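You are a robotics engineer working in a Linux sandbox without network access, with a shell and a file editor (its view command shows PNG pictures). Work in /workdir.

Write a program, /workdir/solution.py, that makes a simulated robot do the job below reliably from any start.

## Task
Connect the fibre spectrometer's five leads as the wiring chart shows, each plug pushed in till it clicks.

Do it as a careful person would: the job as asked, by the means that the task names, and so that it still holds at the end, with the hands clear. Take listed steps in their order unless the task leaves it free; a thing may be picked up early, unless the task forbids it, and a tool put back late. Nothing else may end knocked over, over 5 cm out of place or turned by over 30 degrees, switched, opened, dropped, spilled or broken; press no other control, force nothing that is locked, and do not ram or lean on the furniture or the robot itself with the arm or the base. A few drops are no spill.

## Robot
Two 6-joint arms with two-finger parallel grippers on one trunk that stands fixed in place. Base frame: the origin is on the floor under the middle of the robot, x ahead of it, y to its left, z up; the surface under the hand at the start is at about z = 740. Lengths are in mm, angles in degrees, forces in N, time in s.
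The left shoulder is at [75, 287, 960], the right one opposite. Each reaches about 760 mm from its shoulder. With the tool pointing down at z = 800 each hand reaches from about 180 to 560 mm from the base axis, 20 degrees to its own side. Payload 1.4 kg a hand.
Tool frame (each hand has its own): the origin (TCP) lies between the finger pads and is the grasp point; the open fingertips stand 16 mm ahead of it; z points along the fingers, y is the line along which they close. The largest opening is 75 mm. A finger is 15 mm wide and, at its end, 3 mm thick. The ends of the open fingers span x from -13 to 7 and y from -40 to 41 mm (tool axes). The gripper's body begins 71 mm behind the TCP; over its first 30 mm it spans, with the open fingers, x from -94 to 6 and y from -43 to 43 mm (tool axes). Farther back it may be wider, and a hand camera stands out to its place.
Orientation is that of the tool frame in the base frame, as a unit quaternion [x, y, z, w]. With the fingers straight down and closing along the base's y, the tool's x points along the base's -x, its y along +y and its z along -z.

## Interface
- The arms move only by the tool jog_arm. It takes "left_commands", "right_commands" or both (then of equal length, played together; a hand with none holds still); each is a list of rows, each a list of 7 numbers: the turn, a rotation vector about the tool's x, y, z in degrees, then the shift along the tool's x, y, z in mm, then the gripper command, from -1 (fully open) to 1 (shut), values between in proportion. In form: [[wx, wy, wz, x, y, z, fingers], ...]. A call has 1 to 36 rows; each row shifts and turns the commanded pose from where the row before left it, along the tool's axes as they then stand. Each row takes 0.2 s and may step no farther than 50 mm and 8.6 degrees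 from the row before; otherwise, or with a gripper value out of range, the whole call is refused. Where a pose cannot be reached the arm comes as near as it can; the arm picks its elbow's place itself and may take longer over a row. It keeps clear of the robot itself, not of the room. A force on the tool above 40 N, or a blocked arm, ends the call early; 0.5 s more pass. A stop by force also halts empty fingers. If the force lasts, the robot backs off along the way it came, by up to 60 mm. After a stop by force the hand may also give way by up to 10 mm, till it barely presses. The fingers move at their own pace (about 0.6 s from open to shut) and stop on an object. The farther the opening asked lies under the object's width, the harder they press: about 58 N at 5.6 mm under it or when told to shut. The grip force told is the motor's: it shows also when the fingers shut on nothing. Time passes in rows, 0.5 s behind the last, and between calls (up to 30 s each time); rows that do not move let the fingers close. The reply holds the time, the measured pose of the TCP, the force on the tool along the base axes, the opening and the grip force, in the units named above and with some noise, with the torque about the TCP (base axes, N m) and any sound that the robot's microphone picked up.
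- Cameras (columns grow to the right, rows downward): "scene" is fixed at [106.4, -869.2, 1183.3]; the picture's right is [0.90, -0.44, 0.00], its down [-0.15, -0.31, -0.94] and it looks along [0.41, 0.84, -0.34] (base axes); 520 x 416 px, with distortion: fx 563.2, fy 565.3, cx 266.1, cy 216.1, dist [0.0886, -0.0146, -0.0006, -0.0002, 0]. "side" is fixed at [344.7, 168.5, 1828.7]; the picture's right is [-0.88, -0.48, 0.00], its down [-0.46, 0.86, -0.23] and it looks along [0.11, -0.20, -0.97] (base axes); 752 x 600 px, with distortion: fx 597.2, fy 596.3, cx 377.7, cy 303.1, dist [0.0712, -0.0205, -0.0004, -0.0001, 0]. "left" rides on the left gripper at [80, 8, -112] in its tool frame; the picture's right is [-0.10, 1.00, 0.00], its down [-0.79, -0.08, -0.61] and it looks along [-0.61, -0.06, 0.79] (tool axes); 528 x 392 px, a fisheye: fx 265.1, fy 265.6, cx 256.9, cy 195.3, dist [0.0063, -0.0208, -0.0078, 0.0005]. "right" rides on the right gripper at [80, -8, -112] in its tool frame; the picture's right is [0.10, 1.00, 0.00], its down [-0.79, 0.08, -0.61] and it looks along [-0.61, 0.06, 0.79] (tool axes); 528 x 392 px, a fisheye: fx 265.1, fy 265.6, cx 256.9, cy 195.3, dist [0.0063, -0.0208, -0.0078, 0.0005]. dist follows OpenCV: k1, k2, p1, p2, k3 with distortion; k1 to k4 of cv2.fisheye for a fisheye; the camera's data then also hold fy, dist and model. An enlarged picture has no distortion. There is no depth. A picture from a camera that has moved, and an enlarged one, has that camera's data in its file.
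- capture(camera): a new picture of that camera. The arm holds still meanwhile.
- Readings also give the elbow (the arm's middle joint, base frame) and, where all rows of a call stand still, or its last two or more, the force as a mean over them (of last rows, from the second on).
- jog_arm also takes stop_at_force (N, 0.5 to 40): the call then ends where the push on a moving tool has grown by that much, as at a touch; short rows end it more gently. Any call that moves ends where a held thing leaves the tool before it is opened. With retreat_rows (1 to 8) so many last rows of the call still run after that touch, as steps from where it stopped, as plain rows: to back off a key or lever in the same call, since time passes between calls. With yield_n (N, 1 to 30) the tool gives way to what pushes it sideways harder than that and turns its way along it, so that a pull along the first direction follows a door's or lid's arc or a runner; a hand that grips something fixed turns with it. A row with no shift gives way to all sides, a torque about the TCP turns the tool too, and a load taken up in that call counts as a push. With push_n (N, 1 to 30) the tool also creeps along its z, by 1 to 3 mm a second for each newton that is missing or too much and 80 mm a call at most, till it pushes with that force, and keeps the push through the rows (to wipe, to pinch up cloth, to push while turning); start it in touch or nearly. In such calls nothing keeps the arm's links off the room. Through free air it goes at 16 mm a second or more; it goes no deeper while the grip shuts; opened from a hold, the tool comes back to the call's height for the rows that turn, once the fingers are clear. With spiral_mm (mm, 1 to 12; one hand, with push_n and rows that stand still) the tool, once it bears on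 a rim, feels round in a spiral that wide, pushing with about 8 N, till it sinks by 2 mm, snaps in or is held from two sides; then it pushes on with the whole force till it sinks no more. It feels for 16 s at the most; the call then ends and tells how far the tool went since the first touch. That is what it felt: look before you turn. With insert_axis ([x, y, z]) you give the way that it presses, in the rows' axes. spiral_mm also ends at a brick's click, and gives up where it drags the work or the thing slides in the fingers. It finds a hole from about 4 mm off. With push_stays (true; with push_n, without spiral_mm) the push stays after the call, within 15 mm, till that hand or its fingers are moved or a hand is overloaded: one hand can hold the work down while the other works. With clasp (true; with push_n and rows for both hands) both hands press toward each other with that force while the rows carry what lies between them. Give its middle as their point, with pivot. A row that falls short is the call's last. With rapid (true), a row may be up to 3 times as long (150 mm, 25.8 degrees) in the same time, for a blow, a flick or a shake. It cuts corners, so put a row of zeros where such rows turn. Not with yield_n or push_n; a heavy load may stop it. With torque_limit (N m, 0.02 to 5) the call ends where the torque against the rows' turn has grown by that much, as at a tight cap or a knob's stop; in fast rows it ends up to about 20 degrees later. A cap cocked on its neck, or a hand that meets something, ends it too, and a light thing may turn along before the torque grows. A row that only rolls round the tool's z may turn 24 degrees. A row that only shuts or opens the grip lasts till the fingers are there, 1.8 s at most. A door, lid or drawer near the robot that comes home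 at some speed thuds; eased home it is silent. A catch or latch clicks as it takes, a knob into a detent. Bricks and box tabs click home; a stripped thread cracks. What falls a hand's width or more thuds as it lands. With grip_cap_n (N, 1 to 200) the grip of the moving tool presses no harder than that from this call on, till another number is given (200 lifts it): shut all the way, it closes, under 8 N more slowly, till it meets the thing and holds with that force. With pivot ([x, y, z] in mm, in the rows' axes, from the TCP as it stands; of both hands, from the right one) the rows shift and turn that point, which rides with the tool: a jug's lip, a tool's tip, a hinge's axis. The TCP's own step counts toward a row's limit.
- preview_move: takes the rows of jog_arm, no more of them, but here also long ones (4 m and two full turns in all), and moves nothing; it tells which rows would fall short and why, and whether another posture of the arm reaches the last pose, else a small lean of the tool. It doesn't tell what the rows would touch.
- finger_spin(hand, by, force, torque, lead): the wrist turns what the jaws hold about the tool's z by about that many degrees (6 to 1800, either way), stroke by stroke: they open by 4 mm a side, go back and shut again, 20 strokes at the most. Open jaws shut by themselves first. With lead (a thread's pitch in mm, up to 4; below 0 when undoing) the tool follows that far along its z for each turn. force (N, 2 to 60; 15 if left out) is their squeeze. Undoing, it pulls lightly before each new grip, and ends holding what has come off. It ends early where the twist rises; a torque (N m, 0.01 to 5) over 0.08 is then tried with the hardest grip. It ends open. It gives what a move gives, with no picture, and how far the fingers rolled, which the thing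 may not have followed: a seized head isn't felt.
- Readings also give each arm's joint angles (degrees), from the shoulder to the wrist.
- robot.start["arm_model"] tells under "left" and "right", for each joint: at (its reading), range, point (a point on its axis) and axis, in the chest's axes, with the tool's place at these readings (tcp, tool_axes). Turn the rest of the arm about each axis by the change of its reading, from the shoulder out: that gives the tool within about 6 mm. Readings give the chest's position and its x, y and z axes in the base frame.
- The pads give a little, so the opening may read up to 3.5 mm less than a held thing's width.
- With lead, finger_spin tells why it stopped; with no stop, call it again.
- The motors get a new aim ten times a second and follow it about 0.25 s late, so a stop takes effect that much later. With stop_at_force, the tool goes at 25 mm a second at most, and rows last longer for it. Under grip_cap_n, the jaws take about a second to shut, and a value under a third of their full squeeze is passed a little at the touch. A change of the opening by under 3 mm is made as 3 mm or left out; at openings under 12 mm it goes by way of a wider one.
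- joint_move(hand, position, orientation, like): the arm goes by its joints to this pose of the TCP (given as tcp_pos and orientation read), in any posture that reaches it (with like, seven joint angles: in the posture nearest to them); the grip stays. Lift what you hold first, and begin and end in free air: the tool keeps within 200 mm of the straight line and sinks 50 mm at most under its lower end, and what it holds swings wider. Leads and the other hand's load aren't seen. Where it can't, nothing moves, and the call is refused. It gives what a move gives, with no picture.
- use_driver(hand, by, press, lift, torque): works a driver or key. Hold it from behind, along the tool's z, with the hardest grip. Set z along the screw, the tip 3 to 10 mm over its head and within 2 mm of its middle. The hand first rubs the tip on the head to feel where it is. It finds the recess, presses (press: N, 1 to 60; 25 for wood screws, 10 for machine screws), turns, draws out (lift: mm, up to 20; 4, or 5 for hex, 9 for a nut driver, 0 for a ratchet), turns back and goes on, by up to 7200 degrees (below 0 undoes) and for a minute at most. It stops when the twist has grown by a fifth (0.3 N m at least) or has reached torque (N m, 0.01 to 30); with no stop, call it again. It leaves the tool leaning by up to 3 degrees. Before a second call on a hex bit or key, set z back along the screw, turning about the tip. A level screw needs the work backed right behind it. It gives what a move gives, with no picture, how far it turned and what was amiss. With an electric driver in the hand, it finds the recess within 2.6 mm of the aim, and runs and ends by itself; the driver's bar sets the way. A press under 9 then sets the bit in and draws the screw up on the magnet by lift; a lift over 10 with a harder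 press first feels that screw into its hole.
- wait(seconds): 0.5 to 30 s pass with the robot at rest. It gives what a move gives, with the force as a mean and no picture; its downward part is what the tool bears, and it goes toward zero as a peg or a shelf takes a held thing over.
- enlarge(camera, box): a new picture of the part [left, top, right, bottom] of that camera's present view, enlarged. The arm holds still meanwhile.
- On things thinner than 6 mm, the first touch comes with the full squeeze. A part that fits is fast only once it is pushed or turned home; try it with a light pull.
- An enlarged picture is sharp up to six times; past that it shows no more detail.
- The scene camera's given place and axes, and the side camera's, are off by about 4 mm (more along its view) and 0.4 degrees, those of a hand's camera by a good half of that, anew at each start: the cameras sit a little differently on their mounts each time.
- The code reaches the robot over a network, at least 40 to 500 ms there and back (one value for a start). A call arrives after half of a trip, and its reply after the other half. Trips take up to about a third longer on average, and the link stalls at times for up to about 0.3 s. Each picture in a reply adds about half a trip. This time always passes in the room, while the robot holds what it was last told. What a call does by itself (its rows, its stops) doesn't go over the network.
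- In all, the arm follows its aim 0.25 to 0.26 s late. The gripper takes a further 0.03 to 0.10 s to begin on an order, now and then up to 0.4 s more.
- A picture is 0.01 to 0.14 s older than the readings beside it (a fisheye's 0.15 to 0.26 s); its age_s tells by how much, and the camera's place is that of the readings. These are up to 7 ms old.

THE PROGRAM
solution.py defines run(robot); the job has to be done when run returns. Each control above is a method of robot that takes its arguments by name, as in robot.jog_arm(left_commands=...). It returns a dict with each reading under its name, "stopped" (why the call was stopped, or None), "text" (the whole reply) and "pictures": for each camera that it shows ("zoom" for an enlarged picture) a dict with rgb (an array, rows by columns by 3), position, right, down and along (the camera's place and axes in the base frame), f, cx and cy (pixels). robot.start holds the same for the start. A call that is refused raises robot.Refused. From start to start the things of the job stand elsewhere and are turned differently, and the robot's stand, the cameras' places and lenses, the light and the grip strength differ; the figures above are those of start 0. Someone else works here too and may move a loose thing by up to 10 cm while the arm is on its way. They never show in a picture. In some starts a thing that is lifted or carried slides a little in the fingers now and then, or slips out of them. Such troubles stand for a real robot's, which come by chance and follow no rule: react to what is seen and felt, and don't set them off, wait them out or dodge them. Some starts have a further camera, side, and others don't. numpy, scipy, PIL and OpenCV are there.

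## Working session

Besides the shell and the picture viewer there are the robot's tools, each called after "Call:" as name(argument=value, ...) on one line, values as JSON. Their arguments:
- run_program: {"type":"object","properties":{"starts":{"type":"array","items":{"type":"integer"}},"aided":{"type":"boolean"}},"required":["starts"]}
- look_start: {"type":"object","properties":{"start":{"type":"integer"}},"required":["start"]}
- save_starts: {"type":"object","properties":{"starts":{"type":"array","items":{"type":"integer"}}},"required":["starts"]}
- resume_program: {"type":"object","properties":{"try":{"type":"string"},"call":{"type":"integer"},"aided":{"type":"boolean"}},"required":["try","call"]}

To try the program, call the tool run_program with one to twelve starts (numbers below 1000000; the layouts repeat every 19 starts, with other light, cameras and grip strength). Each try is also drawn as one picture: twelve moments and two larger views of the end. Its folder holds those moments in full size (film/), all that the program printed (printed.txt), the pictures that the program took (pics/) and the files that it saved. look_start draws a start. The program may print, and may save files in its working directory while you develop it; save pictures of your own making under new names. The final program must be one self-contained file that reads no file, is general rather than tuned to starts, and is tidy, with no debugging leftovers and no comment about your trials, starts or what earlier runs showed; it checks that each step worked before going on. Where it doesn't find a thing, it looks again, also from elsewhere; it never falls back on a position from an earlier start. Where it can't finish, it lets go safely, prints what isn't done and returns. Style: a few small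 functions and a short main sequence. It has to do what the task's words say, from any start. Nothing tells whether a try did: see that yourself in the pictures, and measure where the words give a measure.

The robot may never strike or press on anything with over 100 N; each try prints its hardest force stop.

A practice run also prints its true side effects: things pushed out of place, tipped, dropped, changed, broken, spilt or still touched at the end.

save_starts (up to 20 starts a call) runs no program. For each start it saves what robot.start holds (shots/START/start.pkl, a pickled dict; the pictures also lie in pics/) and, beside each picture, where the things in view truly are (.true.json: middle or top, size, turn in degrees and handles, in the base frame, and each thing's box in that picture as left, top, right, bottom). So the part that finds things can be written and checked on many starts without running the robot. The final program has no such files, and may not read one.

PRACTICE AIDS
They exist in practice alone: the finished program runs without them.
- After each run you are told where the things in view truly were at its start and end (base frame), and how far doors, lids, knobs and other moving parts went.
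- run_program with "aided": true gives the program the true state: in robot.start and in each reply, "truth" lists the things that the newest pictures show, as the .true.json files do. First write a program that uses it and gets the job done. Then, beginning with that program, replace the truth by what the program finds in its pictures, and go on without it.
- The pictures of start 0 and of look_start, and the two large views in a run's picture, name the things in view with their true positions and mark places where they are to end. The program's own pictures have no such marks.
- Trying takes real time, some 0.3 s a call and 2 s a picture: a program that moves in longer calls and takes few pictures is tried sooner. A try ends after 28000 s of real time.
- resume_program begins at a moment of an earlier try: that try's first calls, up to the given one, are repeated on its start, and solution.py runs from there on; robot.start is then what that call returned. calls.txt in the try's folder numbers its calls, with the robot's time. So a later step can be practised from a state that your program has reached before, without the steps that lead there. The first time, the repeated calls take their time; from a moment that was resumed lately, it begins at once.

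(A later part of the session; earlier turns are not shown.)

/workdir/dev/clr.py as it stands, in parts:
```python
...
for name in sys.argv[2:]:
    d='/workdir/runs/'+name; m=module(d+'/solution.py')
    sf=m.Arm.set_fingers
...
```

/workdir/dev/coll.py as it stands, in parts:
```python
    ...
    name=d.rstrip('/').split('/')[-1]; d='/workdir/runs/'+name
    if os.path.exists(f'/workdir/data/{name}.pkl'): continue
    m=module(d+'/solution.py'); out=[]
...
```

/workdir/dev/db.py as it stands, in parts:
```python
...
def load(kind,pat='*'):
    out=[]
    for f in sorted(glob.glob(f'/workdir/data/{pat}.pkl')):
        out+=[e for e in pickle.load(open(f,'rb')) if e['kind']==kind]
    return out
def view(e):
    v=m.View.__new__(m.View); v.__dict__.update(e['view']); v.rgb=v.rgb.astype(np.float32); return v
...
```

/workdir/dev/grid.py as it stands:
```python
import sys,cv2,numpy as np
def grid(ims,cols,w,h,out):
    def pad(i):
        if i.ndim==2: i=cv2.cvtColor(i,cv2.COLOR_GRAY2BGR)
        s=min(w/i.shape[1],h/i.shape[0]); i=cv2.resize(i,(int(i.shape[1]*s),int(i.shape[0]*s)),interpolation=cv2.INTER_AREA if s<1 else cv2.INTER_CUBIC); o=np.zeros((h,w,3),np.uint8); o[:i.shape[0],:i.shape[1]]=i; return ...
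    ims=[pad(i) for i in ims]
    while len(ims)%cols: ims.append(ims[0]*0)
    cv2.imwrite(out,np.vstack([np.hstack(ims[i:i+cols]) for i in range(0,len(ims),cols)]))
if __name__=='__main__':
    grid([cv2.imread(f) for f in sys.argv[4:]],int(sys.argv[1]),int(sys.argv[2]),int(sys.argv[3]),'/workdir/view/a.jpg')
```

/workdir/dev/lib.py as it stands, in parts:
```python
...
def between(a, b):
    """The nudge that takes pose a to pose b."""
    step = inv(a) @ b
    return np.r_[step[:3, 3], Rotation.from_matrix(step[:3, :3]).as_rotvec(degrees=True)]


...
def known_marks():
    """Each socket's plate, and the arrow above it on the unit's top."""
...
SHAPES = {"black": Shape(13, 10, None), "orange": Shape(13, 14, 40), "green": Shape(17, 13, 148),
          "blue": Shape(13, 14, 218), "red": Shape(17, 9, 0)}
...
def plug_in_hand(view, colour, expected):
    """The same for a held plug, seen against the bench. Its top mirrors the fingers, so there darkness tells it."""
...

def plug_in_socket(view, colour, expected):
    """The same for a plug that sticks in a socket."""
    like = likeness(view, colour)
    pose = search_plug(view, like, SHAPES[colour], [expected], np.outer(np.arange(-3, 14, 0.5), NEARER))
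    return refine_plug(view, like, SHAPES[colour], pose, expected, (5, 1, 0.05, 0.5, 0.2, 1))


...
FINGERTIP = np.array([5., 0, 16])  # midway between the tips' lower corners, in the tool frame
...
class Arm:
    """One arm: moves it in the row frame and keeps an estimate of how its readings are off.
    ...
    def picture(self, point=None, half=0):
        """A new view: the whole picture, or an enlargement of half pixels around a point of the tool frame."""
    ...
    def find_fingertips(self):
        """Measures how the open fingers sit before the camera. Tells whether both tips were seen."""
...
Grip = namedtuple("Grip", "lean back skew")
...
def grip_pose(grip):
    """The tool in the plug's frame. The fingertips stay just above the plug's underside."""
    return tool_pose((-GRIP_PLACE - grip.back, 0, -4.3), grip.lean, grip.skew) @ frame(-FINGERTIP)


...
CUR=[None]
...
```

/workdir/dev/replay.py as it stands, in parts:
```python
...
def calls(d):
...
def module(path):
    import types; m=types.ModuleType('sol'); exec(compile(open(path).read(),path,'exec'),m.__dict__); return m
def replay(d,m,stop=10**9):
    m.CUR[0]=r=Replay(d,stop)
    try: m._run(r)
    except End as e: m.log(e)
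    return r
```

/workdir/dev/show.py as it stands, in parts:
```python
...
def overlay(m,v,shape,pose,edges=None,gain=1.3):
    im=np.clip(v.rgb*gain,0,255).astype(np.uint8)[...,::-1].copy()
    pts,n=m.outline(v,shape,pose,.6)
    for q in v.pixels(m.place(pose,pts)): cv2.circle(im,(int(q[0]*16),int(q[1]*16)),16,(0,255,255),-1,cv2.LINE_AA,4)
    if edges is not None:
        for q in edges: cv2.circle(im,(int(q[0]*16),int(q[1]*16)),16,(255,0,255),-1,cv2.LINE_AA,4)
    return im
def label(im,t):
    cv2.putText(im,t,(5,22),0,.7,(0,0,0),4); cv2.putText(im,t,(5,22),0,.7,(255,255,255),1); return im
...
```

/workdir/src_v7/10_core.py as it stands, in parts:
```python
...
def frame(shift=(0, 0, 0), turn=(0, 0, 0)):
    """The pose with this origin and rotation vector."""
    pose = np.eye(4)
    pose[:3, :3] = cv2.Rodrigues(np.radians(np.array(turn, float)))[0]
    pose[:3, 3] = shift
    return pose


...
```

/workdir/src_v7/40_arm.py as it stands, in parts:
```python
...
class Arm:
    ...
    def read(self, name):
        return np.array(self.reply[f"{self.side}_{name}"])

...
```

```bash
cd /workdir/dev; cat db.py; cat lib.py; cat > h158.py <<'E'
from replay import *
from show import *
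m=module('/workdir/dev/final_v7.py')
globals().update({k:v for k,v in m.__dict__.items() if not k.startswith('__')})
import json,glob
np.set_printoptions(precision=2,suppress=True,linewidth=150)
d='/workdir/runs/035_start158'
fs=sorted((f for f in glob.glob(d+'/pics/*.json') if not os.path.basename(f).startswith('000')),key=lambda f:int(os.path.basename(f).split('_')[0]))
cl=[l.split() for l in open(d+'/calls.txt')]
P={int(c[0]):f for c,f in zip([c for c in cl if c[3] in('capture','enlarge')],fs)}
def pic(n):
    j=json.load(open(P[n])); j['rgb']=cv2.imread(P[n][:-4]+'png')[...,::-1].copy(); return j
class R: start=pickle.load(open('/workdir/shots/158/start.pkl','rb'))
a=Arm(R,'left',known_marks())
def use(n): a.call=lambda *p,**k:{'pictures':{'zoom':pic(n),'left':pic(n)}}
print([n for n in P if 30<n<45])
use(35); print(a.find_fingertips(),a.seat[:3,3])
w=np.median(pic(544)['rgb'].reshape(-1,3),0); a.white=(w/w.mean()).astype(np.float32)
if __name__=='__main__':
  ims=[]
  for ns,g in (((255,),Grip(46,0,0)),((565,590,615,630,656),Grip(46,0,0)),((945,),Grip(34,0,0)),((1006,),Grip(46,0,0))):
    held=inv(grip_pose(g))
    for n in ns:
        use(n); v=a.picture(FINGERTIP,42); p,s=plug_in_hand(v,'black',held); print(n,between(inv(grip_pose(g)),p),s); held=p
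        ims.append(label(overlay(m,v,SHAPES['black'],p,gain=2)[::-1,::-1].copy(),str(n)))
  grid(ims,4,420,420,'/workdir/view/a.jpg')
E
python3 h158.py
```

```text
import pickle,glob,numpy as np,cv2,lib as m
from show import overlay,label
from grid import grid
def load(kind,pat='*'):
    out=[]
    for f in sorted(glob.glob(f'/workdir/data/{pat}.pkl')):
        out+=[e for e in pickle.load(open(f,'rb')) if e['kind']==kind]
    return out
def view(e):
    v=m.View.__new__(m.View); v.__dict__.update(e['view']); v.rgb=v.rgb.astype(np.float32); return v
def tile(e,pose=None,share=None,extra=''):
    im=overlay(m,view(e),m.SHAPES[e['colour']],e['pose'] if pose is None else pose)[::-1,::-1]
    return label(cv2.resize(im,(250,250),interpolation=cv2.INTER_AREA),f"{e['run'].split('start')[1]}:{e['n']} {e['colour'][:3]} {e['share'] if share is None else share:.2f}{extra}")
"""Connects the fibre spectrometer's five leads as the wiring chart shows.

The units are screwed down in one row, so their fronts serve as the reference for everything. The row frame has
its origin on the bench under the LIGHT socket, x into the units, y to the left and z up. Each hand camera finds
its own pose in that frame, and with it the error of its arm's readings. Lengths are in mm, angles in degrees.
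"""
from collections import Counter, namedtuple
from contextlib import suppress
from functools import cache
from itertools import islice, product

import cv2
import numpy as np
from numpy.linalg import inv, norm
from scipy import ndimage
from scipy.spatial.transform import Rotation

Unit = namedtuple("Unit", "left right height colour")
Socket = namedtuple("Socket", "colour name y")

UNITS = [Unit(222, 126, 75, (50, 50, 48)), Unit(83, -83, 100, (50, 70, 115)), Unit(-123, -231, 85, (135, 135, 130)),
         Unit(-272, -438, 80, (68, 70, 72)), Unit(-480, -588, 75, (108, 110, 112))]
CHART = [Socket("black", "power unit OUT", 160), Socket("black", "light source POWER", 55),
         Socket("orange", "light source LIGHT", 0), Socket("orange", "sample sphere IN", -150),
         Socket("green", "light source SHUTTER", -55), Socket("green", "spectrometer SYNC", -299.2),
         Socket("blue", "sample sphere OUT", -205), Socket("blue", "spectrometer FIBRE", -355),
         Socket("red", "spectrometer DATA", -410), Socket("red", "mini computer DATA", -520)]
HOLES = {"black": (6.8, 6.8, 3.4), "orange": (4.8, 4.8, 2.4), "green": (13.5, 9.5, 0), "blue": (4.8, 4.8, 2.4),
         "red": (13.5, 6, 0)}
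SOCKET_Z = 40
BENCH_Z = 740


class Failed(Exception):
    """A step did not work."""


# ---------------------------------------------------------------- geometry

def frame(shift=(0, 0, 0), turn=(0, 0, 0)):
    """The pose with this origin and rotation vector."""
    pose = np.eye(4)
    pose[:3, :3] = cv2.Rodrigues(np.radians(np.array(turn, float)))[0]
    pose[:3, 3] = shift
    return pose


def from_axes(origin, axes):
    return frame(origin, Rotation.from_matrix(np.transpose(axes)).as_rotvec(degrees=True))


def nudge(six):
    return frame(six[:3], six[3:])


def between(a, b):
    """The nudge that takes pose a to pose b."""
    step = inv(a) @ b
    return np.r_[step[:3, 3], Rotation.from_matrix(step[:3, :3]).as_rotvec(degrees=True)]


def place(pose, points):
    return np.asarray(points, float) @ pose[:3, :3].T + pose[:3, 3]


def tool_pose(point, lean, yaw=0):
    """The tool at this point, its fingers leaning forward from straight down."""
    return frame(point, (0, 0, yaw)) @ frame(turn=(0, 180 - lean, 0))


def jacobian(function, x):
    base = function(x)
    return np.stack([(function(x + step) - base) * 100 for step in np.eye(len(x)) / 100], -1)


def fit(misfit, covariance, scales, start=0):
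    """Robust least squares with a prior about zero; misfit gives one row per measurement, in sigmas."""
    x, prior = np.zeros(len(covariance)) + start, inv(covariance)
    for scale in scales:
        error, slope = misfit(x), jacobian(misfit, x)
        weight = 1 / (1 + (error ** 2).sum(1) / scale ** 2)
        information = prior + np.einsum("n,nki,nkj->ij", weight, slope, slope)
        x = x - np.linalg.solve(information, prior @ x + np.einsum("n,nki,nk->i", weight, slope, error))
    return x, inv(information)


def lattice(centre, right, down, width, height, pitch):
    """Points that cover a rectangle like the pixels of a picture."""
    across, along = (np.arange(-round(size / 2 / pitch), round(size / 2 / pitch) + 1) * pitch
                     for size in (width, height))
    return np.add(centre, across[None, :, None] * right + along[:, None, None] * down)


def lookup(image, pixels):
    return cv2.remap(image, pixels.astype(np.float32), None, cv2.INTER_LINEAR, borderMode=cv2.BORDER_REPLICATE)


def peak_offset(before, at, after):
    return (before - after) / (2 * np.minimum(before - 2 * at + after, -1e-9))


def best_match(image, pattern):
    """How well a pattern matches, and where: in pixels to the right of and below the middle of the image."""
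    match = cv2.matchTemplate(image, pattern, cv2.TM_CCOEFF_NORMED)
    _, best, _, (column, row) = cv2.minMaxLoc(match)
    if not (0 < row < match.shape[0] - 1 and 0 < column < match.shape[1] - 1):
        return 0, 0, 0
    return (best, column + peak_offset(*match[row, column - 1:column + 2]) - match.shape[1] // 2,
            row + peak_offset(*match[row - 1:row + 2, column]) - match.shape[0] // 2)


class View:
    """A hand camera's picture, with the pose of the camera and the arm's readings at the time."""

    def __init__(self, picture, tool=None, angles=None, white=1):
        self.rgb = picture["rgb"].astype(np.float32)
        self.tool, self.angles, self.white = tool, angles, white
        self.focal = np.array([picture["f"], picture.get("fy", picture["f"])])
        self.fisheye = picture["dist"] if picture.get("model") == "fisheye" else None
        self.centre = np.array([picture["cx"], picture["cy"]]) - (0 if self.fisheye is None else 0.5)
        self.pose = from_axes(picture["position"], [picture[axis] for axis in ("right", "down", "along")])

    def pixels(self, points, pose=None):
        local = place(inv(self.pose if pose is None else pose), points)
        if self.fisheye is None:
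            return local[..., :2] / np.maximum(local[..., 2:], 1) * self.focal + self.centre
        radius = norm(local[..., :2], axis=-1, keepdims=True) + 1e-9
        angle = np.minimum(np.arctan2(radius, local[..., 2:]), 1.4)
        bent = angle + sum(k * angle ** (2 * i + 3) for i, k in enumerate(self.fisheye))
        return local[..., :2] / radius * bent * self.focal + self.centre

    def scale(self, point):
        """Pixels to the mm at this point."""
        return self.focal[0] / norm(point - self.pose[:3, 3])

    def shows(self, points):
        pixels = self.pixels(points)
        inside = ((pixels > 1) & (pixels < np.subtract(self.rgb.shape[1::-1], 2))).all(-1)
        return inside & (norm((pixels - self.centre) / self.focal, axis=-1) < (9 if self.fisheye is None else 0.88))

    def sample(self, points):
        return lookup(self.rgb, self.pixels(points))


# ---------------------------------------------------------------- finding the row of units

Mark = namedtuple("Mark", "centre down grey blur")
RIGHT, DOWN, NEARER = np.array([[0., -1, 0], [0, 0, -1], [-1, 0, 0]])
MARK_PITCH = 0.3


def rounded(y, z, width, height, radius, pitch):
    """How much of each pixel a rounded rectangle covers."""
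    a, b = abs(y) - width / 2 + radius, abs(z) - height / 2 + radius
    distance = np.hypot(np.maximum(a, 0), np.maximum(b, 0)) + np.minimum(np.maximum(a, b), 0) - radius
    return np.clip(0.5 - distance / pitch, 0, 1)[..., None]


def draw_fronts(points, pitch):
    """The colours of the units' fronts, without their lettering."""
    y, z = points[..., 1], points[..., 2] - SOCKET_Z
    image = np.full(points.shape, 90.)
    for unit in UNITS:
        image[(y < unit.left) & (y > unit.right)] = unit.colour
    for socket in CHART:
        for shape, grey in ((24.2, 22.2, 3.2), 40), ((23.2, 21.2, 2.8), 135), (HOLES[socket.colour], 45):
            image += (grey - image) * rounded(y - socket.y, z, *shape, pitch)
    return image.astype(np.float32)


def known_marks():
    """Each socket's plate, and the arrow above it on the unit's top."""
    marks = []
    for socket in CHART:
        unit = next(unit for unit in UNITS if unit.right < socket.y < unit.left)
        centre = np.array([0, socket.y, SOCKET_Z])
        plate = draw_fronts(lattice(centre, RIGHT, DOWN, 29, 27, MARK_PITCH), MARK_PITCH)
        x, y, _ = np.moveaxis(lattice((9.5, 0, 0), RIGHT, NEARER, 18, 11, MARK_PITCH), -1, 0)
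        arrow = ((x < 12.3) & (abs(y) < (x - 5) * 0.69)).astype(np.float32)
        marks += [Mark(centre, DOWN, plate.mean(-1), 0),
                  Mark(np.array([9.5, socket.y, unit.height]), NEARER, arrow if unit.colour[0] < 90 else -arrow, 0)]
    return marks


def pixel_size(view, centre, down):
    """How many mm of a face one pixel covers, across and downward."""
    pixels = view.pixels([centre, centre + RIGHT, centre + down])
    return 1 / (norm(pixels[1:] - pixels[0], axis=1) + 1e-6)


def find_mark(view, mark, reach):
    """The pixel at which a mark shows, within reach mm of where it is expected, and how sure that is; or None."""
    size = pixel_size(view, mark.centre, mark.down)
    height, width = (np.array(mark.grey.shape) - 1) * MARK_PITCH
    corners = [mark.centre + a * width * RIGHT + b * height * mark.down for a, b in product((-.5, .5), repeat=2)]
    facing = (view.pose[:3, 3] - mark.centre) @ np.cross(mark.down, RIGHT) > 0
    if not facing or size.max() > height / 6 or not view.shows(corners).all():
        return None
    seen = view.sample(lattice(mark.centre, RIGHT, mark.down, width + 2 * reach, height + 2 * reach, MARK_PITCH))
    blur = 0.8 * np.sqrt(np.maximum(size ** 2 - mark.blur ** 2, 0.01)) / MARK_PITCH
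    best, across, along = best_match(seen.mean(-1), cv2.GaussianBlur(mark.grey, (0, 0), blur[0], sigmaY=blur[1]))
    if best < 0.8:
        return None
    pixel = view.pixels(mark.centre + (across * RIGHT + along * mark.down) * MARK_PITCH)
    return pixel, 0.15 + 0.08 / size.min() + 2 * (1 - best)


def learn_lettering(view, marks):
    """Adds patches of the lettering in a registered view to the marks; they stay in sight when plugs hide plates."""
    for unit, z in product(UNITS, (16, 62)):
        for y in np.arange(unit.right + 13, unit.left - 12, 11):
            centre = np.array([0., y, z])
            points = lattice(centre, RIGHT, DOWN, 16, 13, MARK_PITCH)
            if view.shows(points).all() and all(norm(mark.centre - centre) > 1 for mark in marks):
                grey = view.sample(points).mean(-1)
                borders = np.r_[grey[:3], grey[-3:]]
                if grey.std() > max(0.12 * grey.mean(), 3 * borders.std()):
                    marks.append(Mark(centre, DOWN, grey, pixel_size(view, centre, DOWN)))


def locate(view, marks, covariance, hint=None):
    """Corrects the view's pose by the marks in it. Gives the nudge, its covariance and how many marks agree."""
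    guess, step, spread, agreeing = view.pose, np.zeros(6), covariance, 0
    centres = np.array([mark.centre for mark in marks])
    slope = jacobian(lambda six: place(guess @ nudge(six) @ inv(guess), centres), step)
    if hint is not None:
        view.pose = hint
    for _ in range(3):
        reach = np.clip(3 * np.sqrt(np.einsum("nki,ij,nkj->n", slope, spread, slope)), 2, 16)
        found = [(mark.centre, *hit) for mark, far in zip(marks, reach) if (hit := find_mark(view, mark, far))]
        if len(found) < 2:
            break
        points, pixels, sigmas = map(np.array, zip(*found))

        def misfit(six):
            return (view.pixels(points, guess @ nudge(six)) - pixels) / sigmas[:, None]
        step, spread = fit(misfit, covariance, (30, 10, 5, 2.5, 2.5))
        agreeing = int((norm(misfit(step), axis=1) < 3).sum())
        view.pose = guess @ nudge(step)
        view.found = (points, pixels, sigmas, misfit(step))  # DEV
    return step, spread, agreeing


def search_unit(view, unit):
    """Likely poses of the camera in the row frame, the best first, from a view whose pose is in the base frame."""
    middle = np.array([0, (unit.left + unit.right) / 2, SOCKET_Z])

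    def detail(image):
        return cv2.GaussianBlur(image, (0, 0), 1) - 0.7 * cv2.GaussianBlur(image, (0, 0), 8)
    pattern = detail(draw_fronts(lattice(middle, RIGHT, DOWN, 150, 36, 2), 2))
    guesses = []
    for x, roll in product(range(380, 660, 12), (-5, 0, 5)):
        rolled = frame((x, view.pose[1, 3], BENCH_Z + SOCKET_Z), (roll, 0, 0))
        seen = view.sample(place(rolled, lattice((0, 0, 0), RIGHT, DOWN, 640, 180, 2)))
        best, across, along = best_match(detail(seen), pattern)
        guesses.append((best, inv(rolled @ frame(2 * (across * RIGHT + along * DOWN) - middle)) @ view.pose))
    return [pose for _, pose in sorted(guesses, key=lambda guess: -guess[0])[:4]]


# ---------------------------------------------------------------- finding plugs

# A plug's frame has its origin in the middle of the body's front face, with x along the metal nose.
# Its tail is the course of its cable, and it lies under the leads of some colours; all, where that isn't known.
Plug = namedtuple("Plug", "colour pose tail under", defaults=[np.empty((0, 3)), frozenset(HOLES)])
Shape = namedtuple("Shape", "width nose hue")
SHAPES = {"black": Shape(13, 10, None), "orange": Shape(13, 14, 40), "green": Shape(17, 13, 148),
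          "blue": Shape(13, 14, 218), "red": Shape(17, 9, 0)}
PLUG_LENGTH, PLUG_HEIGHT, PLUG_CORNER = 28, 13, 2.6
PLUG_MIDDLE = np.array([-PLUG_LENGTH / 2, 0, 0])
TAIL_START, TAIL_STEP = 36, 3


def likeness(view, colour):
    """For each pixel, how much it looks like a lead of this colour."""
    red, green, blue = cv2.split(np.log(cv2.GaussianBlur(view.rgb, (0, 0), 0.7) / view.white + 6))
    chroma = red - (green + blue) / 2 + 0.866j * (green - blue)
    if SHAPES[colour].hue is None:
        return (5.6 - np.maximum(np.maximum(red, green), blue)) * np.clip(2.2 - 4 * abs(chroma), 0, 1)
    off = abs(np.angle(chroma * np.exp(-1j * np.radians(SHAPES[colour].hue)), deg=True))
    return (abs(chroma) * np.clip((24 if SHAPES[colour].hue < 90 else 38) / 10 - off / 10, 0, 1)).astype(np.float32)


@cache
def surfaces(shape):
    """Points on the plug's body, on its boot, and around the first bit of its cable."""
    turn, rise = np.meshgrid(np.radians(np.arange(0, 91, 15)), np.radians(np.arange(0, 91, 15)))
    octant = np.stack([np.cos(turn) * np.cos(rise), np.sin(turn) * np.cos(rise), np.sin(rise)], -1).reshape(-1, 3)
< truncated lines 302-1077 >
...lour))
        yield effort + totals[socket] if on_bench(plug) else -1, socket, plug, False
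        shifted = free_spots(plugs, socket)[0][0] if least > SHIFT_COST else least
        effort += SHIFT_COST * (1 + bench.shifts[socket])
        yield effort + (shifted if shifted < least else totals[socket]), socket, plug, True
        for other in bench.done:
            if (distance := norm(middle(plug) - home(other)[:3, 3])) < 70:
                yield 100 + distance, other, seated(other), True


def choose(arms, bench):
    """The cheapest step for which an arm has a grip, or None."""
    def cost(candidate):
        (trouble_left, socket, plug, _), arm = candidate
        strain = sum(max(stretch(arm, y) - 250, 0) for y in (socket.y, middle(plug)[1]))
        return 5000 * trouble_left + strain + 0.2 * norm(middle(plug) - arm.pose()[:3, 3])
    for (_, socket, plug, shift), arm in sorted(product(options(bench), arms), key=cost):
        if grip := find_grip(arm, bench, plug, socket, shift):
            log('plan', 0, _, trouble(bench.charted())[0][CHART.index(socket)])  # DEV
            return Step(arm, plug, grip, socket, shift)
    return None


# ---------------------------------------------------------------- handling plugs

AIMS = [(0, 0.3), (0, 1.8), (0, -1.5), (1.8, 0.3), (-1.8, 0.3)]  # left of and above the socket, try by try
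PUSH = np.array([1, 0, -0.14])  # a little downward, which spares the soft wrist
LONGEST_LEAD = 95  # with its command farther ahead than this, the arm stops as blocked


def holds(arm):
    return arm.opening == 0 and arm.read("finger_gap") > 2


def sideways(arm, colour):
    """Whether the fingers hold a flat plug by its broad faces, so that it can't go in."""
    return arm.read("finger_gap") < SHAPES[colour].width - 3


def right_gap(gap, width, grip):
    """Whether the shut fingers stand as far apart as they should with nothing else between them."""
    if on_cable(grip):
        return 1.5 < gap < 6
    return any(-1.9 < gap - size < 0.5 for size in (width, PLUG_HEIGHT))


def last_look(arm, plug, pose, insist):
    """The pose of the plug before the fingers. To insist is to go by the look from above if nothing clear shows."""
    seen, share = plug_close_up(arm.look(middle(plug), 50), plug.colour, plug.pose)
    log('close', between(pose, seen), share, err(plug.colour, seen))  # DEV
    if share > 0.45 and norm(between(pose, graspable(seen)) / (20, 20, 7, 90, 90, 20)) < 1:
        return graspable(seen)
    if insist:
        return pose
    raise Failed(f"the {plug.colour} plug is not where it was seen")


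def grasp(arm, plug, grip, insist):
    """Shuts the fingers on the plug, and gives its pose in the tool frame.

    They shut softly first, to feel that no cable is caught; if one is, they come in again with less room to spare.
    """
    pose, tool, width = anchor(plug, grip), grip_pose(grip), SHAPES[plug.colour].width
    arm.opening = wide = opening_for(plug, grip)
    arm.move(raised(drawn_back(pose @ tool, 40), 100), drawn_back(pose @ tool, 40))
    arm.look()
    if on_bench(plug) and not on_cable(grip):
        pose = last_look(arm, plug, pose, insist)
    for opening in (wide, 10 if on_cable(grip) else width + 3):
        arm.trim(drawn_back(pose @ tool, 20))
        if opening != wide:
            arm.set_fingers(opening)
        arm.trim(drawn_back(pose @ tool, 7))
        arm.trim(pose @ tool)
        off, gap = between(pose, arm.pose() @ inv(tool)), arm.set_fingers(0, softly=on_bench(plug))
        log('grasp', off, gap, arm.read('mean force'), '' if opening == wide else 'NARROW')  # DEV
        if right_gap(gap, width, grip):
            arm.set_fingers(0, softly=on_cable(grip))
            return inv(frame(off[:3] * (1, 0, 1)) @ grip_pose(grip._replace(skew=180 * round(grip.skew / 180))))
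        arm.set_fingers(wide)
    raise Failed(f"the fingers did not close on the {plug.colour} lead alone")


def let_go(arm):
    """Opens the fingers and draws the hand back and up."""
    if arm.opening == 0:
        arm.set_fingers(max(arm.read("finger_gap"), 10) + 11)
    pose = drawn_back(arm.pose(), 40)
    arm.move(pose, raised(pose, 125))


def lay_down(step, held, bench):
    """Lowers the held plug onto a free spot, flat, and pointing toward the units as far as the wrist allows."""
    arm, colour, now, boxes = step.arm, step.plug.colour, step.arm.pose() @ held, obstacles(bench, step.plug)
    rolls = np.multiply((55, 40), (-1) ** bench.setbacks[colour]) if sideways(arm, colour) else (0,)
    for _, spot in free_spots(bench.charted(), step.socket):
        if not has_room(arm, lying(spot, 0) @ grip_pose(GRIPS[0]), 28, boxes):
            continue
        for turn, roll in product((0, 0.3, 0.5, 0.7, 1), rolls):
            pose = lying(spot + (0, 0, 1.5 + abs(roll) / 8), turn * heading(now), 0, roll) @ inv(held)
            if has_room(arm, pose, 26, boxes):
                log('lay', spot, turn, roll)  # DEV
                arm.move(raised(arm.pose(), 70), raised(pose, 70), raised(pose, pose[2, 3] + 10))
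                arm.trim(pose)
                return
    arm.move(lying((*place(now, PLUG_MIDDLE)[:2], PLUG_HEIGHT / 2 + 3), heading(now)) @ inv(held))


def measure_hold(arm, socket, held):
    """Holds the plug over bare bench, and measures how it sits in the fingers."""
    for x, aside in (-115, 0), (-135, -25), (-135, 25):
        arm.hover((x, socket.y + aside, 72), 5)
        if not holds(arm):
            break
        pose, share = plug_in_hand(arm.picture(place(held, PLUG_MIDDLE), 42), socket.colour, held)
        log('hand', between(held, pose), share, arm.read('finger_gap'), err(socket.colour, arm.pose() @ pose))  # DEV
        if share > 0.33 and abs(between(held, pose)[4]) < 12:
            return pose
    raise Failed(f"the {socket.colour} plug has slipped")


def line_up(arm, socket, held, aim):
    """Brings the plug's nose just before the socket, in ever shorter moves."""
    def before(distance):
        return home(socket) @ frame((-SHAPES[socket.colour].nose - distance, *aim)) @ inv(held)
    arm.move(before(45), before(22))
    arm.look()
    arm.trim(before(14))
    arm.trim(before(9))
    arm.look(home(socket)[:3, 3], 75)
    arm.trim(before(5))
    arm.trim(before(2))


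def push_in(arm, socket, held, spot):
    """From this spot before the socket, pushes straight and ever harder till just past the click, then eases off.

    Tells whether the plug sits in the socket.
    """
    nose, trail = SHAPES[socket.colour].nose, inv(arm.reading()) @ arm.command

    def command(ahead, force):
        pose = home(socket) @ frame(spot - ahead * NEARER) @ inv(held)
        return arm.reading_for(pose) @ trail @ arm.give(held[:3, 3], held[:3, :3] @ PUSH * force)
    for force in range(0, 34, 3):
        if arm.lead(command(2, force)) > LONGEST_LEAD or (force > 15 and spot[0] < 2 - nose) or norm(spot[1:]) > 4:
            break
        clicked = "snap" in arm.sounds
        arm.send(command(2, force), pace=10)
        off = between(home(socket), arm.sighted() @ held)  # DEV
        spot = off[:3]  # DEV
        #FINAL spot = between(home(socket), arm.sighted() @ held)[:3]
        log('F', force, off, arm.read('mean force'), round(arm.lead(arm.command)))  # DEV
        if clicked or norm(arm.read("mean force")) > (24 if "snap" in arm.sounds else 33):
            break
    arm.send(command(0, force / 2), command(0, force / 15), pace=12)
    log('eased', arm.read('mean force'))  # DEV
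    return "snap" in arm.sounds or (spot[0] > -nose / 2 and norm(spot[1:]) < 4)


def plug_in(arm, socket, held, boxes):
    if sideways(arm, socket.colour):
        raise Failed(f"the {socket.colour} plug is not flat in the fingers")
    for aim in AIMS:
        held = measure_hold(arm, socket, held)
        if not has_room(arm, home(socket) @ inv(held), SHAPES[socket.colour].width, boxes, margin=0):
            raise Failed(f"the {socket.colour} plug sits askew in the fingers")
        line_up(arm, socket, held, aim)
        try:
            if push_in(arm, socket, held, (0.5 - SHAPES[socket.colour].nose, *aim)):
                return
        except Failed:
            if "snap" in arm.sounds:
                return
        arm.trim(frame(40 * NEARER) @ arm.pose(), pace=8)
    raise Failed(f"the {socket.colour} plug did not go into {socket.name}")


def pull_out(arm, held):
    """Pulls ever harder till the plug comes out of its socket."""
    for _ in range(7):
        arm.send(arm.command @ arm.give(held[:3, 3], -4 * held[:3, :3] @ PUSH), pace=10)
        if (arm.sighted() @ held)[0, 3] < -6:
            return arm.move(frame(45 * NEARER) @ arm.pose(), pace=10)
    arm.send(arm.reading(), pace=10)
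    raise Failed("a plug did not come out")


def carry(step, held, bench):
    """Lifts the plug and plugs it in. If it is only to be shifted or does not go in, lays it down again."""
    arm, plugged = step.arm, False
    try:
        clear = drawn_back(arm.pose(), 40)
        arm.move(clear, raised(clear, 70), pace=15)
        if not step.shift:
            plug_in(arm, step.socket, held, obstacles(bench, step.plug))
            plugged = True
    finally:
        if holds(arm) and not plugged:
            lay_down(step, held, bench)


def carry_out(step, bench):
    """Takes the plug and plugs it in, pushes it home or shifts it. Whatever happens, the hand ends empty and clear."""
    arm, plug, grip, socket, _ = step
    try:
        held = grasp(arm, plug, grip, insist=bench.setbacks[plug.colour] % 2)
        if on_cable(grip):
            arm.trim(frame((-70, 0, 12)) @ arm.pose(), pace=10)
        elif grip in PUSHING_GRIPS:
            push_in(arm, socket, held, between(home(socket), plug.pose)[:3])
        else:
            if not on_bench(plug):
                pull_out(arm, held)
            carry(step, held, bench)
    finally:
        let_go(arm)


def attempt(step, bench):
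    """Carries a step out and looks at what has come of it. A plug that wasn't heard to click gets a second push."""
    arm, plug, _, socket, shift = step
    arm.sounds, worked = "", True
    bench.done.discard(socket)
    bench.note(plug)
    try:
        carry_out(step, bench)
    except Failed as reason:
        log('FAILED', reason)  # DEV
        print(f"Trying again: {reason}.")
        worked = False
    bench.take(plug)
    y = (arm.pose() @ frame((0, 0, 50)))[1, 3]
    if shift:
        bench.shifts[socket] += 1
        worked &= bench.shifts[socket] < 3
    else:
        if "snap" in arm.sounds or (worked and not on_bench(plug)):
            bench.done.add(socket)
        bench.check(arm, socket)
    if socket not in bench.done:
        bench.setbacks[plug.colour] += not (worked and on_bench(plug))
        bench.survey(arm, y)


# ---------------------------------------------------------------- the job

def search(arms, bench, socket):
    """Looks for a socket's plug: strip by strip, from a little elsewhere each time, and in the socket itself."""
    bench.searches += 1
    for y in sorted(np.arange(250, -700, -STRIP) + 40 * (bench.searches % 3 - 1), key=lambda y: abs(y - socket.y)):
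        bench.survey(nearer_arm(arms, y), y, lean=bench.searches % 2 * 10)
        if all(other.colour != socket.colour for other in bench.missing()):
            return
    for other in bench.open_sockets(socket.colour):
        bench.check(nearer_arm(arms, other.y), other)


def advance(arms, bench):
    """Chooses a step, looks afresh at its plug, and carries it out."""
    seen, sought = [], set()
    for _ in range(5):
        for socket in bench.missing():
            if socket.colour not in sought:
                sought.add(socket.colour)
                search(arms, bench, socket)
        step = choose(arms, bench)
        if step is None:
            bench.setbacks["search"] += 1
            bench.loose = []
            raise Failed("no plug was found that could be taken")
        make_way(arms, step.arm)
        if not on_bench(step.plug) or any(plug is step.plug for plug in seen):
            break
        seen += bench.survey(step.arm, middle(step.plug)[1])
    log('STEP', step.arm.side, step.plug.colour, middle(step.plug), heading(step.plug.pose), step.grip, None if step.shift else step.socket)  # DEV
    attempt(step, bench)


def get_bearings(arms, bench):
    left, right = arms
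    calibrate(make_way(arms, left), UNITS[1], 180)
    for y in range(250, -200, -STRIP):
        bench.survey(left, y)
    calibrate(make_way(arms, right), UNITS[3], place(inv(left.base), (0, -355, 0))[1])
    for y in range(-625, -200, STRIP):
        bench.survey(right, y)


def connect_all(arms, bench):
    for _ in range(4 * len(CHART)):
        try:
            if bench.open_sockets():
                advance(arms, bench)
            else:
                for socket in sorted(CHART, key=lambda socket: -socket.y):
                    bench.check(nearer_arm(arms, socket.y), socket)
                if not bench.open_sockets():
                    return
        except Failed as reason:
            log('FAILED', reason)  # DEV
            print(f"Trying again: {reason}.")
        if max(bench.setbacks.values(), default=0) > 6:
            return


def run(robot):
    marks, bench = known_marks(), Bench()
    arms = [Arm(robot, side, marks) for side in ("left", "right")]
    try:
        get_bearings(arms, bench)
        connect_all(arms, bench)
    except Failed as reason:
        print(f"Stopped: {reason}.")
    for arm in arms:
        with suppress(Failed):
            park(arm)
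    for socket in bench.open_sockets():
        print(f"Not done: the {socket.colour} plug is not in {socket.name}.")
    print(f"{len(bench.done)} of {len(CHART)} plugs are in.")

np.set_printoptions(suppress=True,precision=2,linewidth=200)
LOG=[]
CUR=[None]
def log(*a):
    r=CUR[0]
    LOG.append((f'[{r.n} {r.t:.0f}s] ' if r else '')+' '.join(str(round(x,2)) if isinstance(x,(float,np.floating)) else str(x) for x in a))
def dbg(*a,**k): pass
def truth(colour=None):
    r=CUR[0]
    return [(t['centre'],t['yaw']+90,t['tilt']) for t in (r.truth or []) if t['name']==f'{colour} plug']
def err(colour,pose):
    r=CUR[0]
    if not r or not r.truth: return ''
    c=place(pose,((SHAPES[colour].nose-38)/2,0,0))
    return 'T'+str([(np.round(np.array(t[0])-c,1).tolist(),round(t[1]-heading(pose)),round(t[2]-90-np.degrees(np.arcsin(pose[2,0])),1).item()) for t in truth(colour) if abs(t[0][2]-740-c[2])<12 and c[2]>20])
[34, 37, 41, 42]Traceback (most recent call last):
  File "/workdir/dev/h158.py", line 17, in <module>
    use(35); print(a.find_fingertips(),a.seat[:3,3])
                   ~~~~~~~~~~~~~~~~~^^
  File "/workdir/dev/final_v7.py", line 700, in find_fingertips
    view, tips = self.picture(FINGERTIP, 85), []
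                 ~~~~~~~~~~~~^^^^^^^^^^^^^^^
  File "/workdir/dev/final_v7.py", line 634, in picture
    picture = self.call("enlarge", camera=self.side, box=box)["pictures"]["zoom"]
              ~~~~~~~~~^^^^^^^^^^^^^^^^^^^^^^^^^^^^^^^^^^^^^^
  File "/workdir/dev/h158.py", line 15, in <lambda>
    def use(n): a.call=lambda *p,**k:{'pictures':{'zoom':pic(n),'left':pic(n)}}
                                                         ~~~^^^
  File "/workdir/dev/h158.py", line 12, in pic
    j=json.load(open(P[n])); j['rgb']=cv2.imread(P[n][:-4]+'png')[...,::-1].copy(); return j
                     ~^^^
KeyError: 35
```

View /workdir/view/a.jpg

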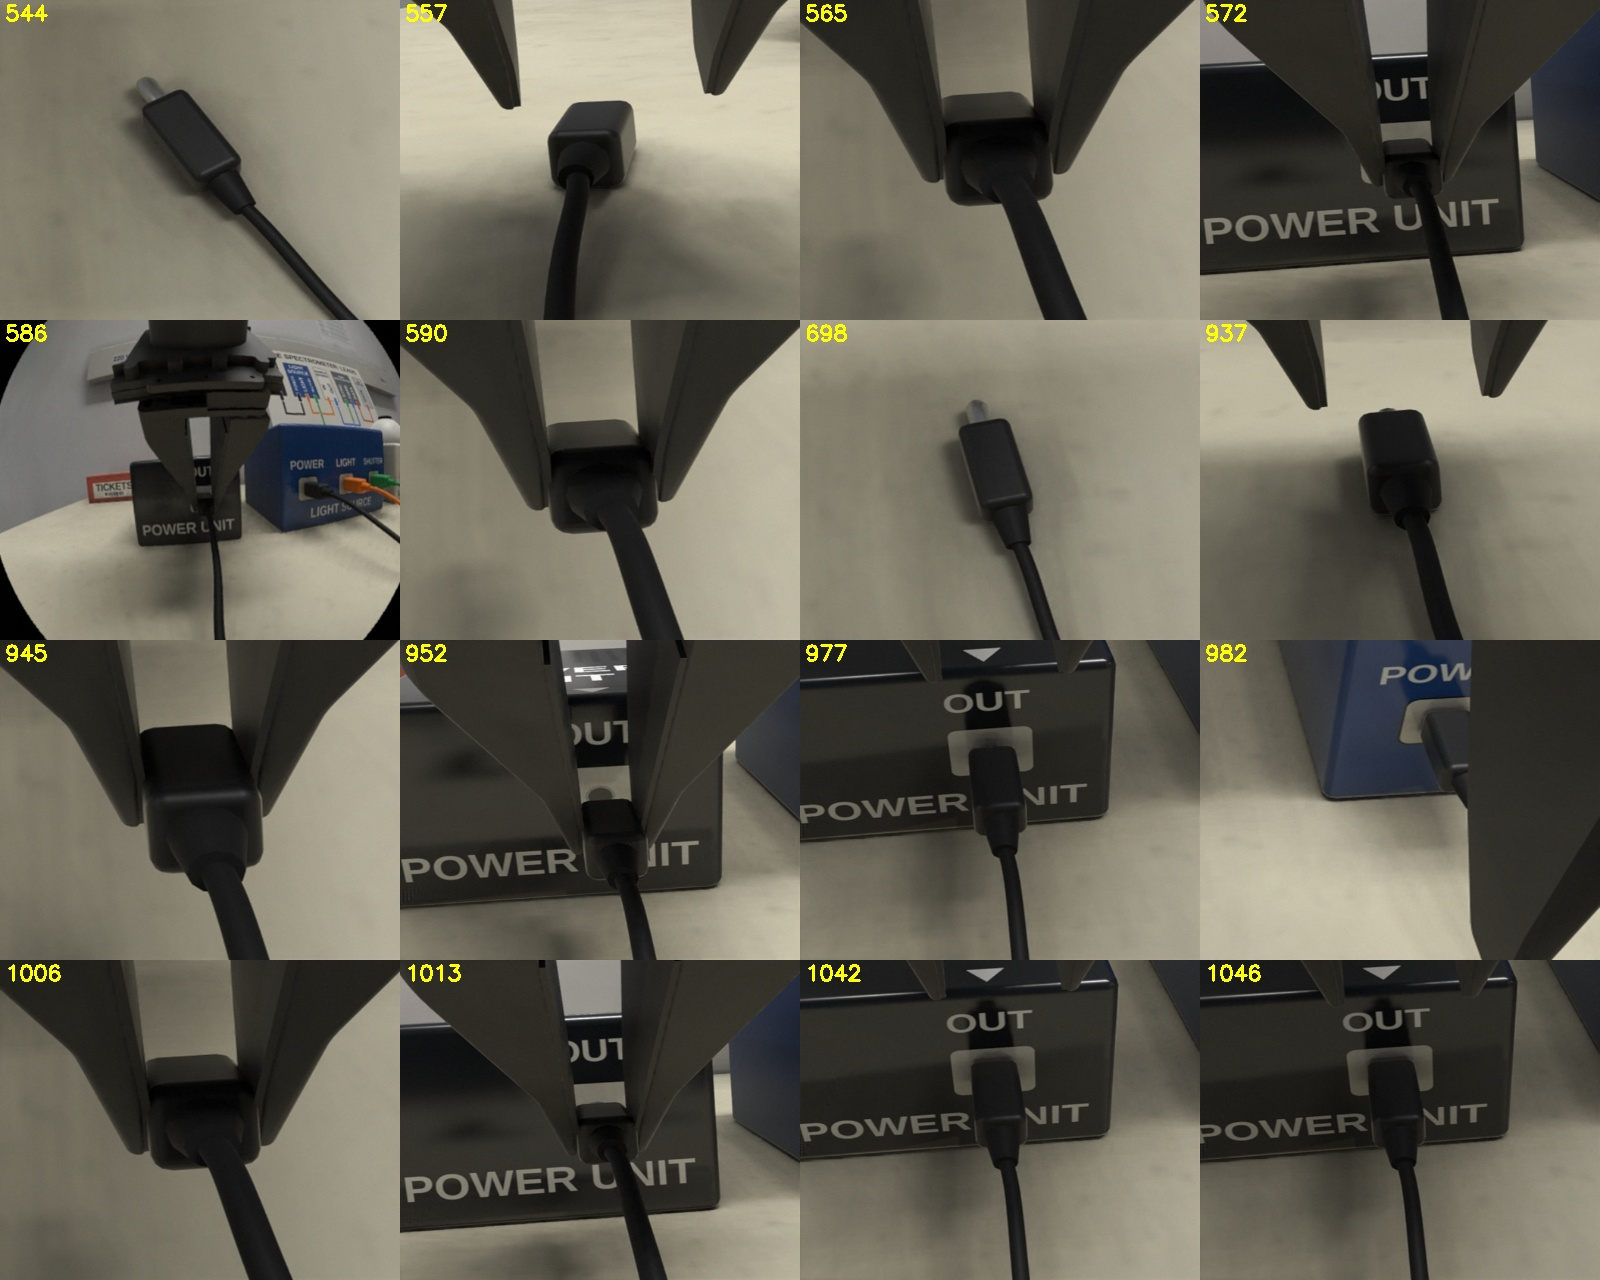

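```bash
cd /workdir/dev; rm -f ../view/a.jpg; sed -i 's/use(35)/use(34)/' h158.py; python3 - <<'E'
s=open('h158.py').read()
s=s[:s.index("if __name__")]+'''if __name__=='__main__':
  ims=[]
  for n,g in ((255,Grip(46,0,0)),(565,Grip(46,0,0)),(945,Grip(34,0,0)),(1006,Grip(46,0,0))):
    held=inv(grip_pose(g)); use(n); v=a.picture(FINGERTIP,42)
    R=[plug_in_hand(v,'black',held@frame((k,0,0))) for k in (0,4,8,12,-4)]
    print(n,' | '.join('%.1f %.1f %.0f %.2f'%(*between(held,p)[[0,2,4]],s) for p,s in R))
    ims.append(label(overlay(m,v,SHAPES['black'],R[0][0],gain=2)[::-1,::-1].copy(),str(n)))
  grid(ims,4,330,330,'/workdir/view/a.jpg')
'''
open('h158.py','w').write(s)
E
python3 h158.py; grep -h -B2 -A2 " close " ../runs/034_start120/log.txt ../runs/034_start128/log.txt ../runs/026_start82/log.txt | grep -A3 "STEP left black" | cut -c1-150
```

```text
[34, 37, 41, 42]
False [0. 0. 0.]
255 3.5 -1.5 -1 0.65 | 4.4 -1.7 -1 0.65 | 5.5 -1.8 -2 0.65 | 10.6 -2.5 -3 0.55 | -2.9 -0.6 1 0.52
565 -0.1 -1.7 3 0.43 | 3.7 -2.3 2 0.45 | 10.9 -3.4 -0 0.62 | 12.4 -3.6 -1 0.66 | -4.0 -1.1 4 0.38
945 1.4 -2.5 -1 0.55 | 2.3 -2.8 -1 0.56 | 3.3 -3.1 -2 0.55 | 9.3 -5.4 -2 0.44 | -2.3 -1.2 1 0.38
1006 -0.2 -0.2 2 0.46 | 3.1 -0.7 1 0.44 | 9.1 -1.5 -1 0.60 | 10.4 -1.7 -2 0.64 | -3.1 0.2 3 0.39
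[227 193s] STEP left black [-175.12  115.33    6.07] -15.99 Grip(lean=46, back=0, skew=0) Socket(colour='black', name='light source POWER', y=55)
[231 200s] close [ 1.94 -0.3   0.87 -0.49 -1.6   0.29] 0.89 
[235 206s] grasp [-0.99 -1.   -0.46 -0.18  0.18  0.02] 12.6 [-4.34 -0.01  7.88] 
[239 212s] hand [ 0.61 -0.24  0.03 -0.02 -0.76 -0.16] 0.68 12.0 
--
[536 492s] STEP left black [-145.5   205.99    5.91] 26.8 Grip(lean=46, back=0, skew=-10) Socket(colour='black', name='power unit OUT', y=160)
[540 498s] close [-7.5   0.98  2.8   0.66  0.89 -2.32] 0.9 
[544 504s] grasp [ 0.3  -0.86 -0.17  0.13 -0.26 -0.32] 12.5 [-0.01 -0.18  0.08] 
[548 510s] hand [-0.02  0.06  0.28  0.03  2.55 -0.01] 0.39 12.0 
--
[482 644s] STEP left black [-34.04 173.     6.49] -23.23 Grip(lean=46, back=0, skew=0) Socket(colour='black', name='light source POWER', y=55)
[486 650s] close [ 2.18 -0.29 -0.03 -0.7  -3.45 -0.38] 0.53 
[490 658s] grasp [-0.57 -0.01  0.71 -0.09 -0.06  0.09] 12.6 [-0.69  0.    1.8 ] 
[494 664s] hand [ 0.05 -0.28  0.64 -0.02 -0.91 -0.09] 0.67 12.0 
--
[533 714s] STEP left black [  3.75 256.34   6.27] 12.25 Grip(lean=46, back=4, skew=-20) Socket(colour='black', name='power unit OUT', y=160)
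[537 721s] close [-7.14  1.63  2.64  0.52  1.49 -3.61] 0.81 
[541 729s] grasp [ 0.9  -0.45  0.16  0.19 -0.24 -0.51] 12.3 [-0.87 -0.34  0.42] 
[545 736s] hand [ 2.18 -0.66 -3.41 -0.02 17.92 -0.14] 0.42 12.0 
--
[714 970s] STEP left black [-44.03 247.72   5.56] 13.66 Grip(lean=46, back=4, skew=0) Socket(colour='black', name='power unit OUT', y=160)
[718 977s] close [ 2.69 -0.69  0.77  0.41 -2.08 -1.85] 0.91 
[722 984s] grasp [-0.82 -1.27  0.06  0.04  0.08 -0.18] 12.9 [-0.69 -0.22  1.03] 
[726 991s] hand [ 0.11 -0.28  0.58  0.   -0.91  0.01] 0.56 12.0 
--
[419 433s] STEP left black [-175.22  115.45    6.2 ] -15.87 Grip(lean=46, back=0, skew=0) Socket(colour='black', name='light source POWER', y=55)
[423 440s] close [ 1.35  0.06  0.5  -0.24 -2.66 -0.04] 0.9 
[427 446s] grasp [-0.5  -1.14 -0.28 -0.37  0.06 -0.11] 12.1 [-1.04  0.26  1.39]
[430 451s] hand [ 1.55 -0.32  0.35 -0.04 -1.41 -0.11] 0.59 12.1 
--
[504 522s] STEP left black [-145.82  205.7     6.59] 26.58 Grip(lean=46, back=0, skew=-10) Socket(colour='black', name='power unit OUT', y=160)
[508 529s] close [-6.85  1.15  1.94  0.73  0.95 -2.13] 0.88 
[512 535s] grasp [-0.54 -0.45 -1.05 -0.06 -0.17 -0.07] 12.1 [-0.3   0.2  -0.12]
[515 540s] hand [-0.7  -0.02 -0.58  0.02  2.29 -0.  ] 0.4 12.1 
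--
[786 821s] STEP left black [-127.05  203.15    7.02] 22.85 Grip(lean=40, back=0, skew=0) Socket(colour='black', name='power unit OUT', y=160)
[790 827s] close [ 1.79  0.02 -0.85 -0.34  0.17  0.25] 1.0 
[794 833s] grasp [ 0.61 -0.53  0.63 -0.25 -0.36 -0.09] 12.1 [-0.21 -0.25 -0.03]
[797 838s] hand [ 0.99 -0.28  0.11 -0.05 -0.65 -0.09] 0.58 12.1 
```

View /workdir/view/a.jpg

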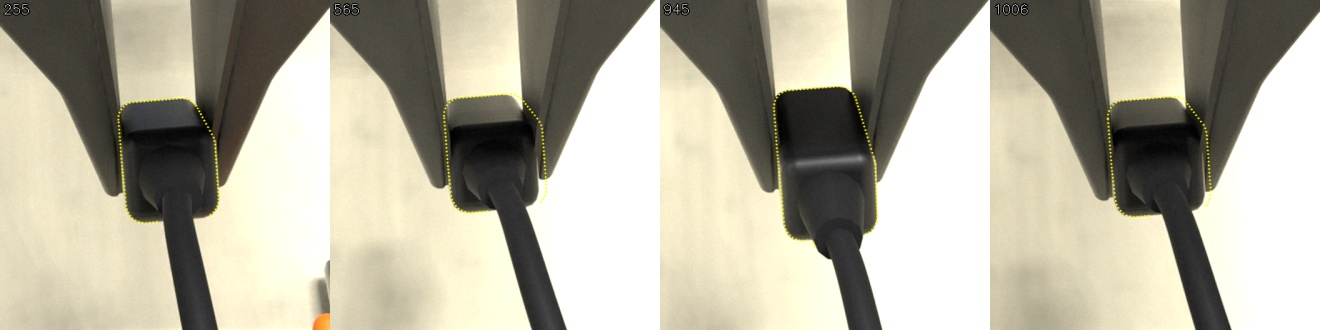

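```bash
cd /workdir/dev; rm -f ../view/a.jpg; cat > grab.py <<'E'
# grab.py RUNDIR... : stores the close-up, in-hand and in-socket views of recorded runs in data/
from replay import *
import contextlib,io
for name in sys.argv[1:]:
    d='/workdir/runs/'+name; m=module(d+'/solution.py'); out=[]
    for kind in ('plug_close_up','plug_in_hand','plug_in_socket'):
        def f(v,colour,arg,_f=getattr(m,kind),_k=kind):
            p,s=_f(v,colour,arg)
            out.append(dict(kind=_k,run=name,n=m.CUR[0].n,colour=colour,arg=arg,pose=p,share=s,view=dict(v.__dict__,rgb=v.rgb.astype(np.uint8))))
            return p,s
        setattr(m,kind,f)
    with contextlib.redirect_stdout(io.StringIO()): r=replay(d,m)
    pickle.dump(out,open(f'/workdir/data/{name}.pkl','wb')); print(name,r.n,len(r.c),flush=True)
E
(OMP_NUM_THREADS=1 python3 grab.py 034_start120 026_start82 034_start129 & OMP_NUM_THREADS=1 python3 grab.py 034_start128 034_start148 034_start116; wait); cat > cu.py <<'E'
from db import *
from lib import *
C=load('plug_close_up','0*')
for col in SHAPES:
    x=np.array([between(e['arg'],e['pose'])[0] for e in C if e['colour']==col]); print(col,len(x),np.percentile(x,(0,10,50,90,100)))
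B=[e for e in C if abs(between(e['arg'],e['pose'])[0])>4.5]
for e in B: print(e['run'],e['n'],e['colour'],between(e['arg'],e['pose']),round(e['share'],2),len(e['view'].get('found',[[]])[0]))
grid([label(overlay(m,view(e),SHAPES[e['colour']],e['pose'],gain=1.6)[::-1,::-1][120:-120,120:-120].copy(),str(e['n'])) for e in B[:4]],4,380,380,'/workdir/view/a.jpg')
E
python3 cu.py
```

```text
034_start120 816 817
034_start128 801 802
026_start82 933 934
034_start148 1096 1097
034_start129 1177 1178
034_start116 893 894
black 47 [-8.07 -0.31  1.35  2.19  2.66]
orange 47 [-1.07  0.72  1.37  2.15  3.13]
green 77 [-2.81 -1.29  0.39  2.68  5.81]
blue 65 [-2.22 -0.37  1.67  2.79  3.88]
red 38 [-1.13 -0.61  0.91  1.89  2.37]
023_start39 631 green [  5.81  -6.45   4.79  -8.84  -3.49 -16.4 ] 0.32 0
023_start52 584 black [-8.07  2.11  2.59  1.19  0.26 -2.79] 0.79 0
026_start82 508 black [-6.92  1.26  2.12 -2.24 -1.06 -2.09] 0.88 0
034_start120 540 black [-7.5   1.14  2.74 -2.61  0.78 -2.34] 0.9 0
034_start128 537 black [-6.98  1.76  2.07 -3.14  5.26 -3.79] 0.81 0
```

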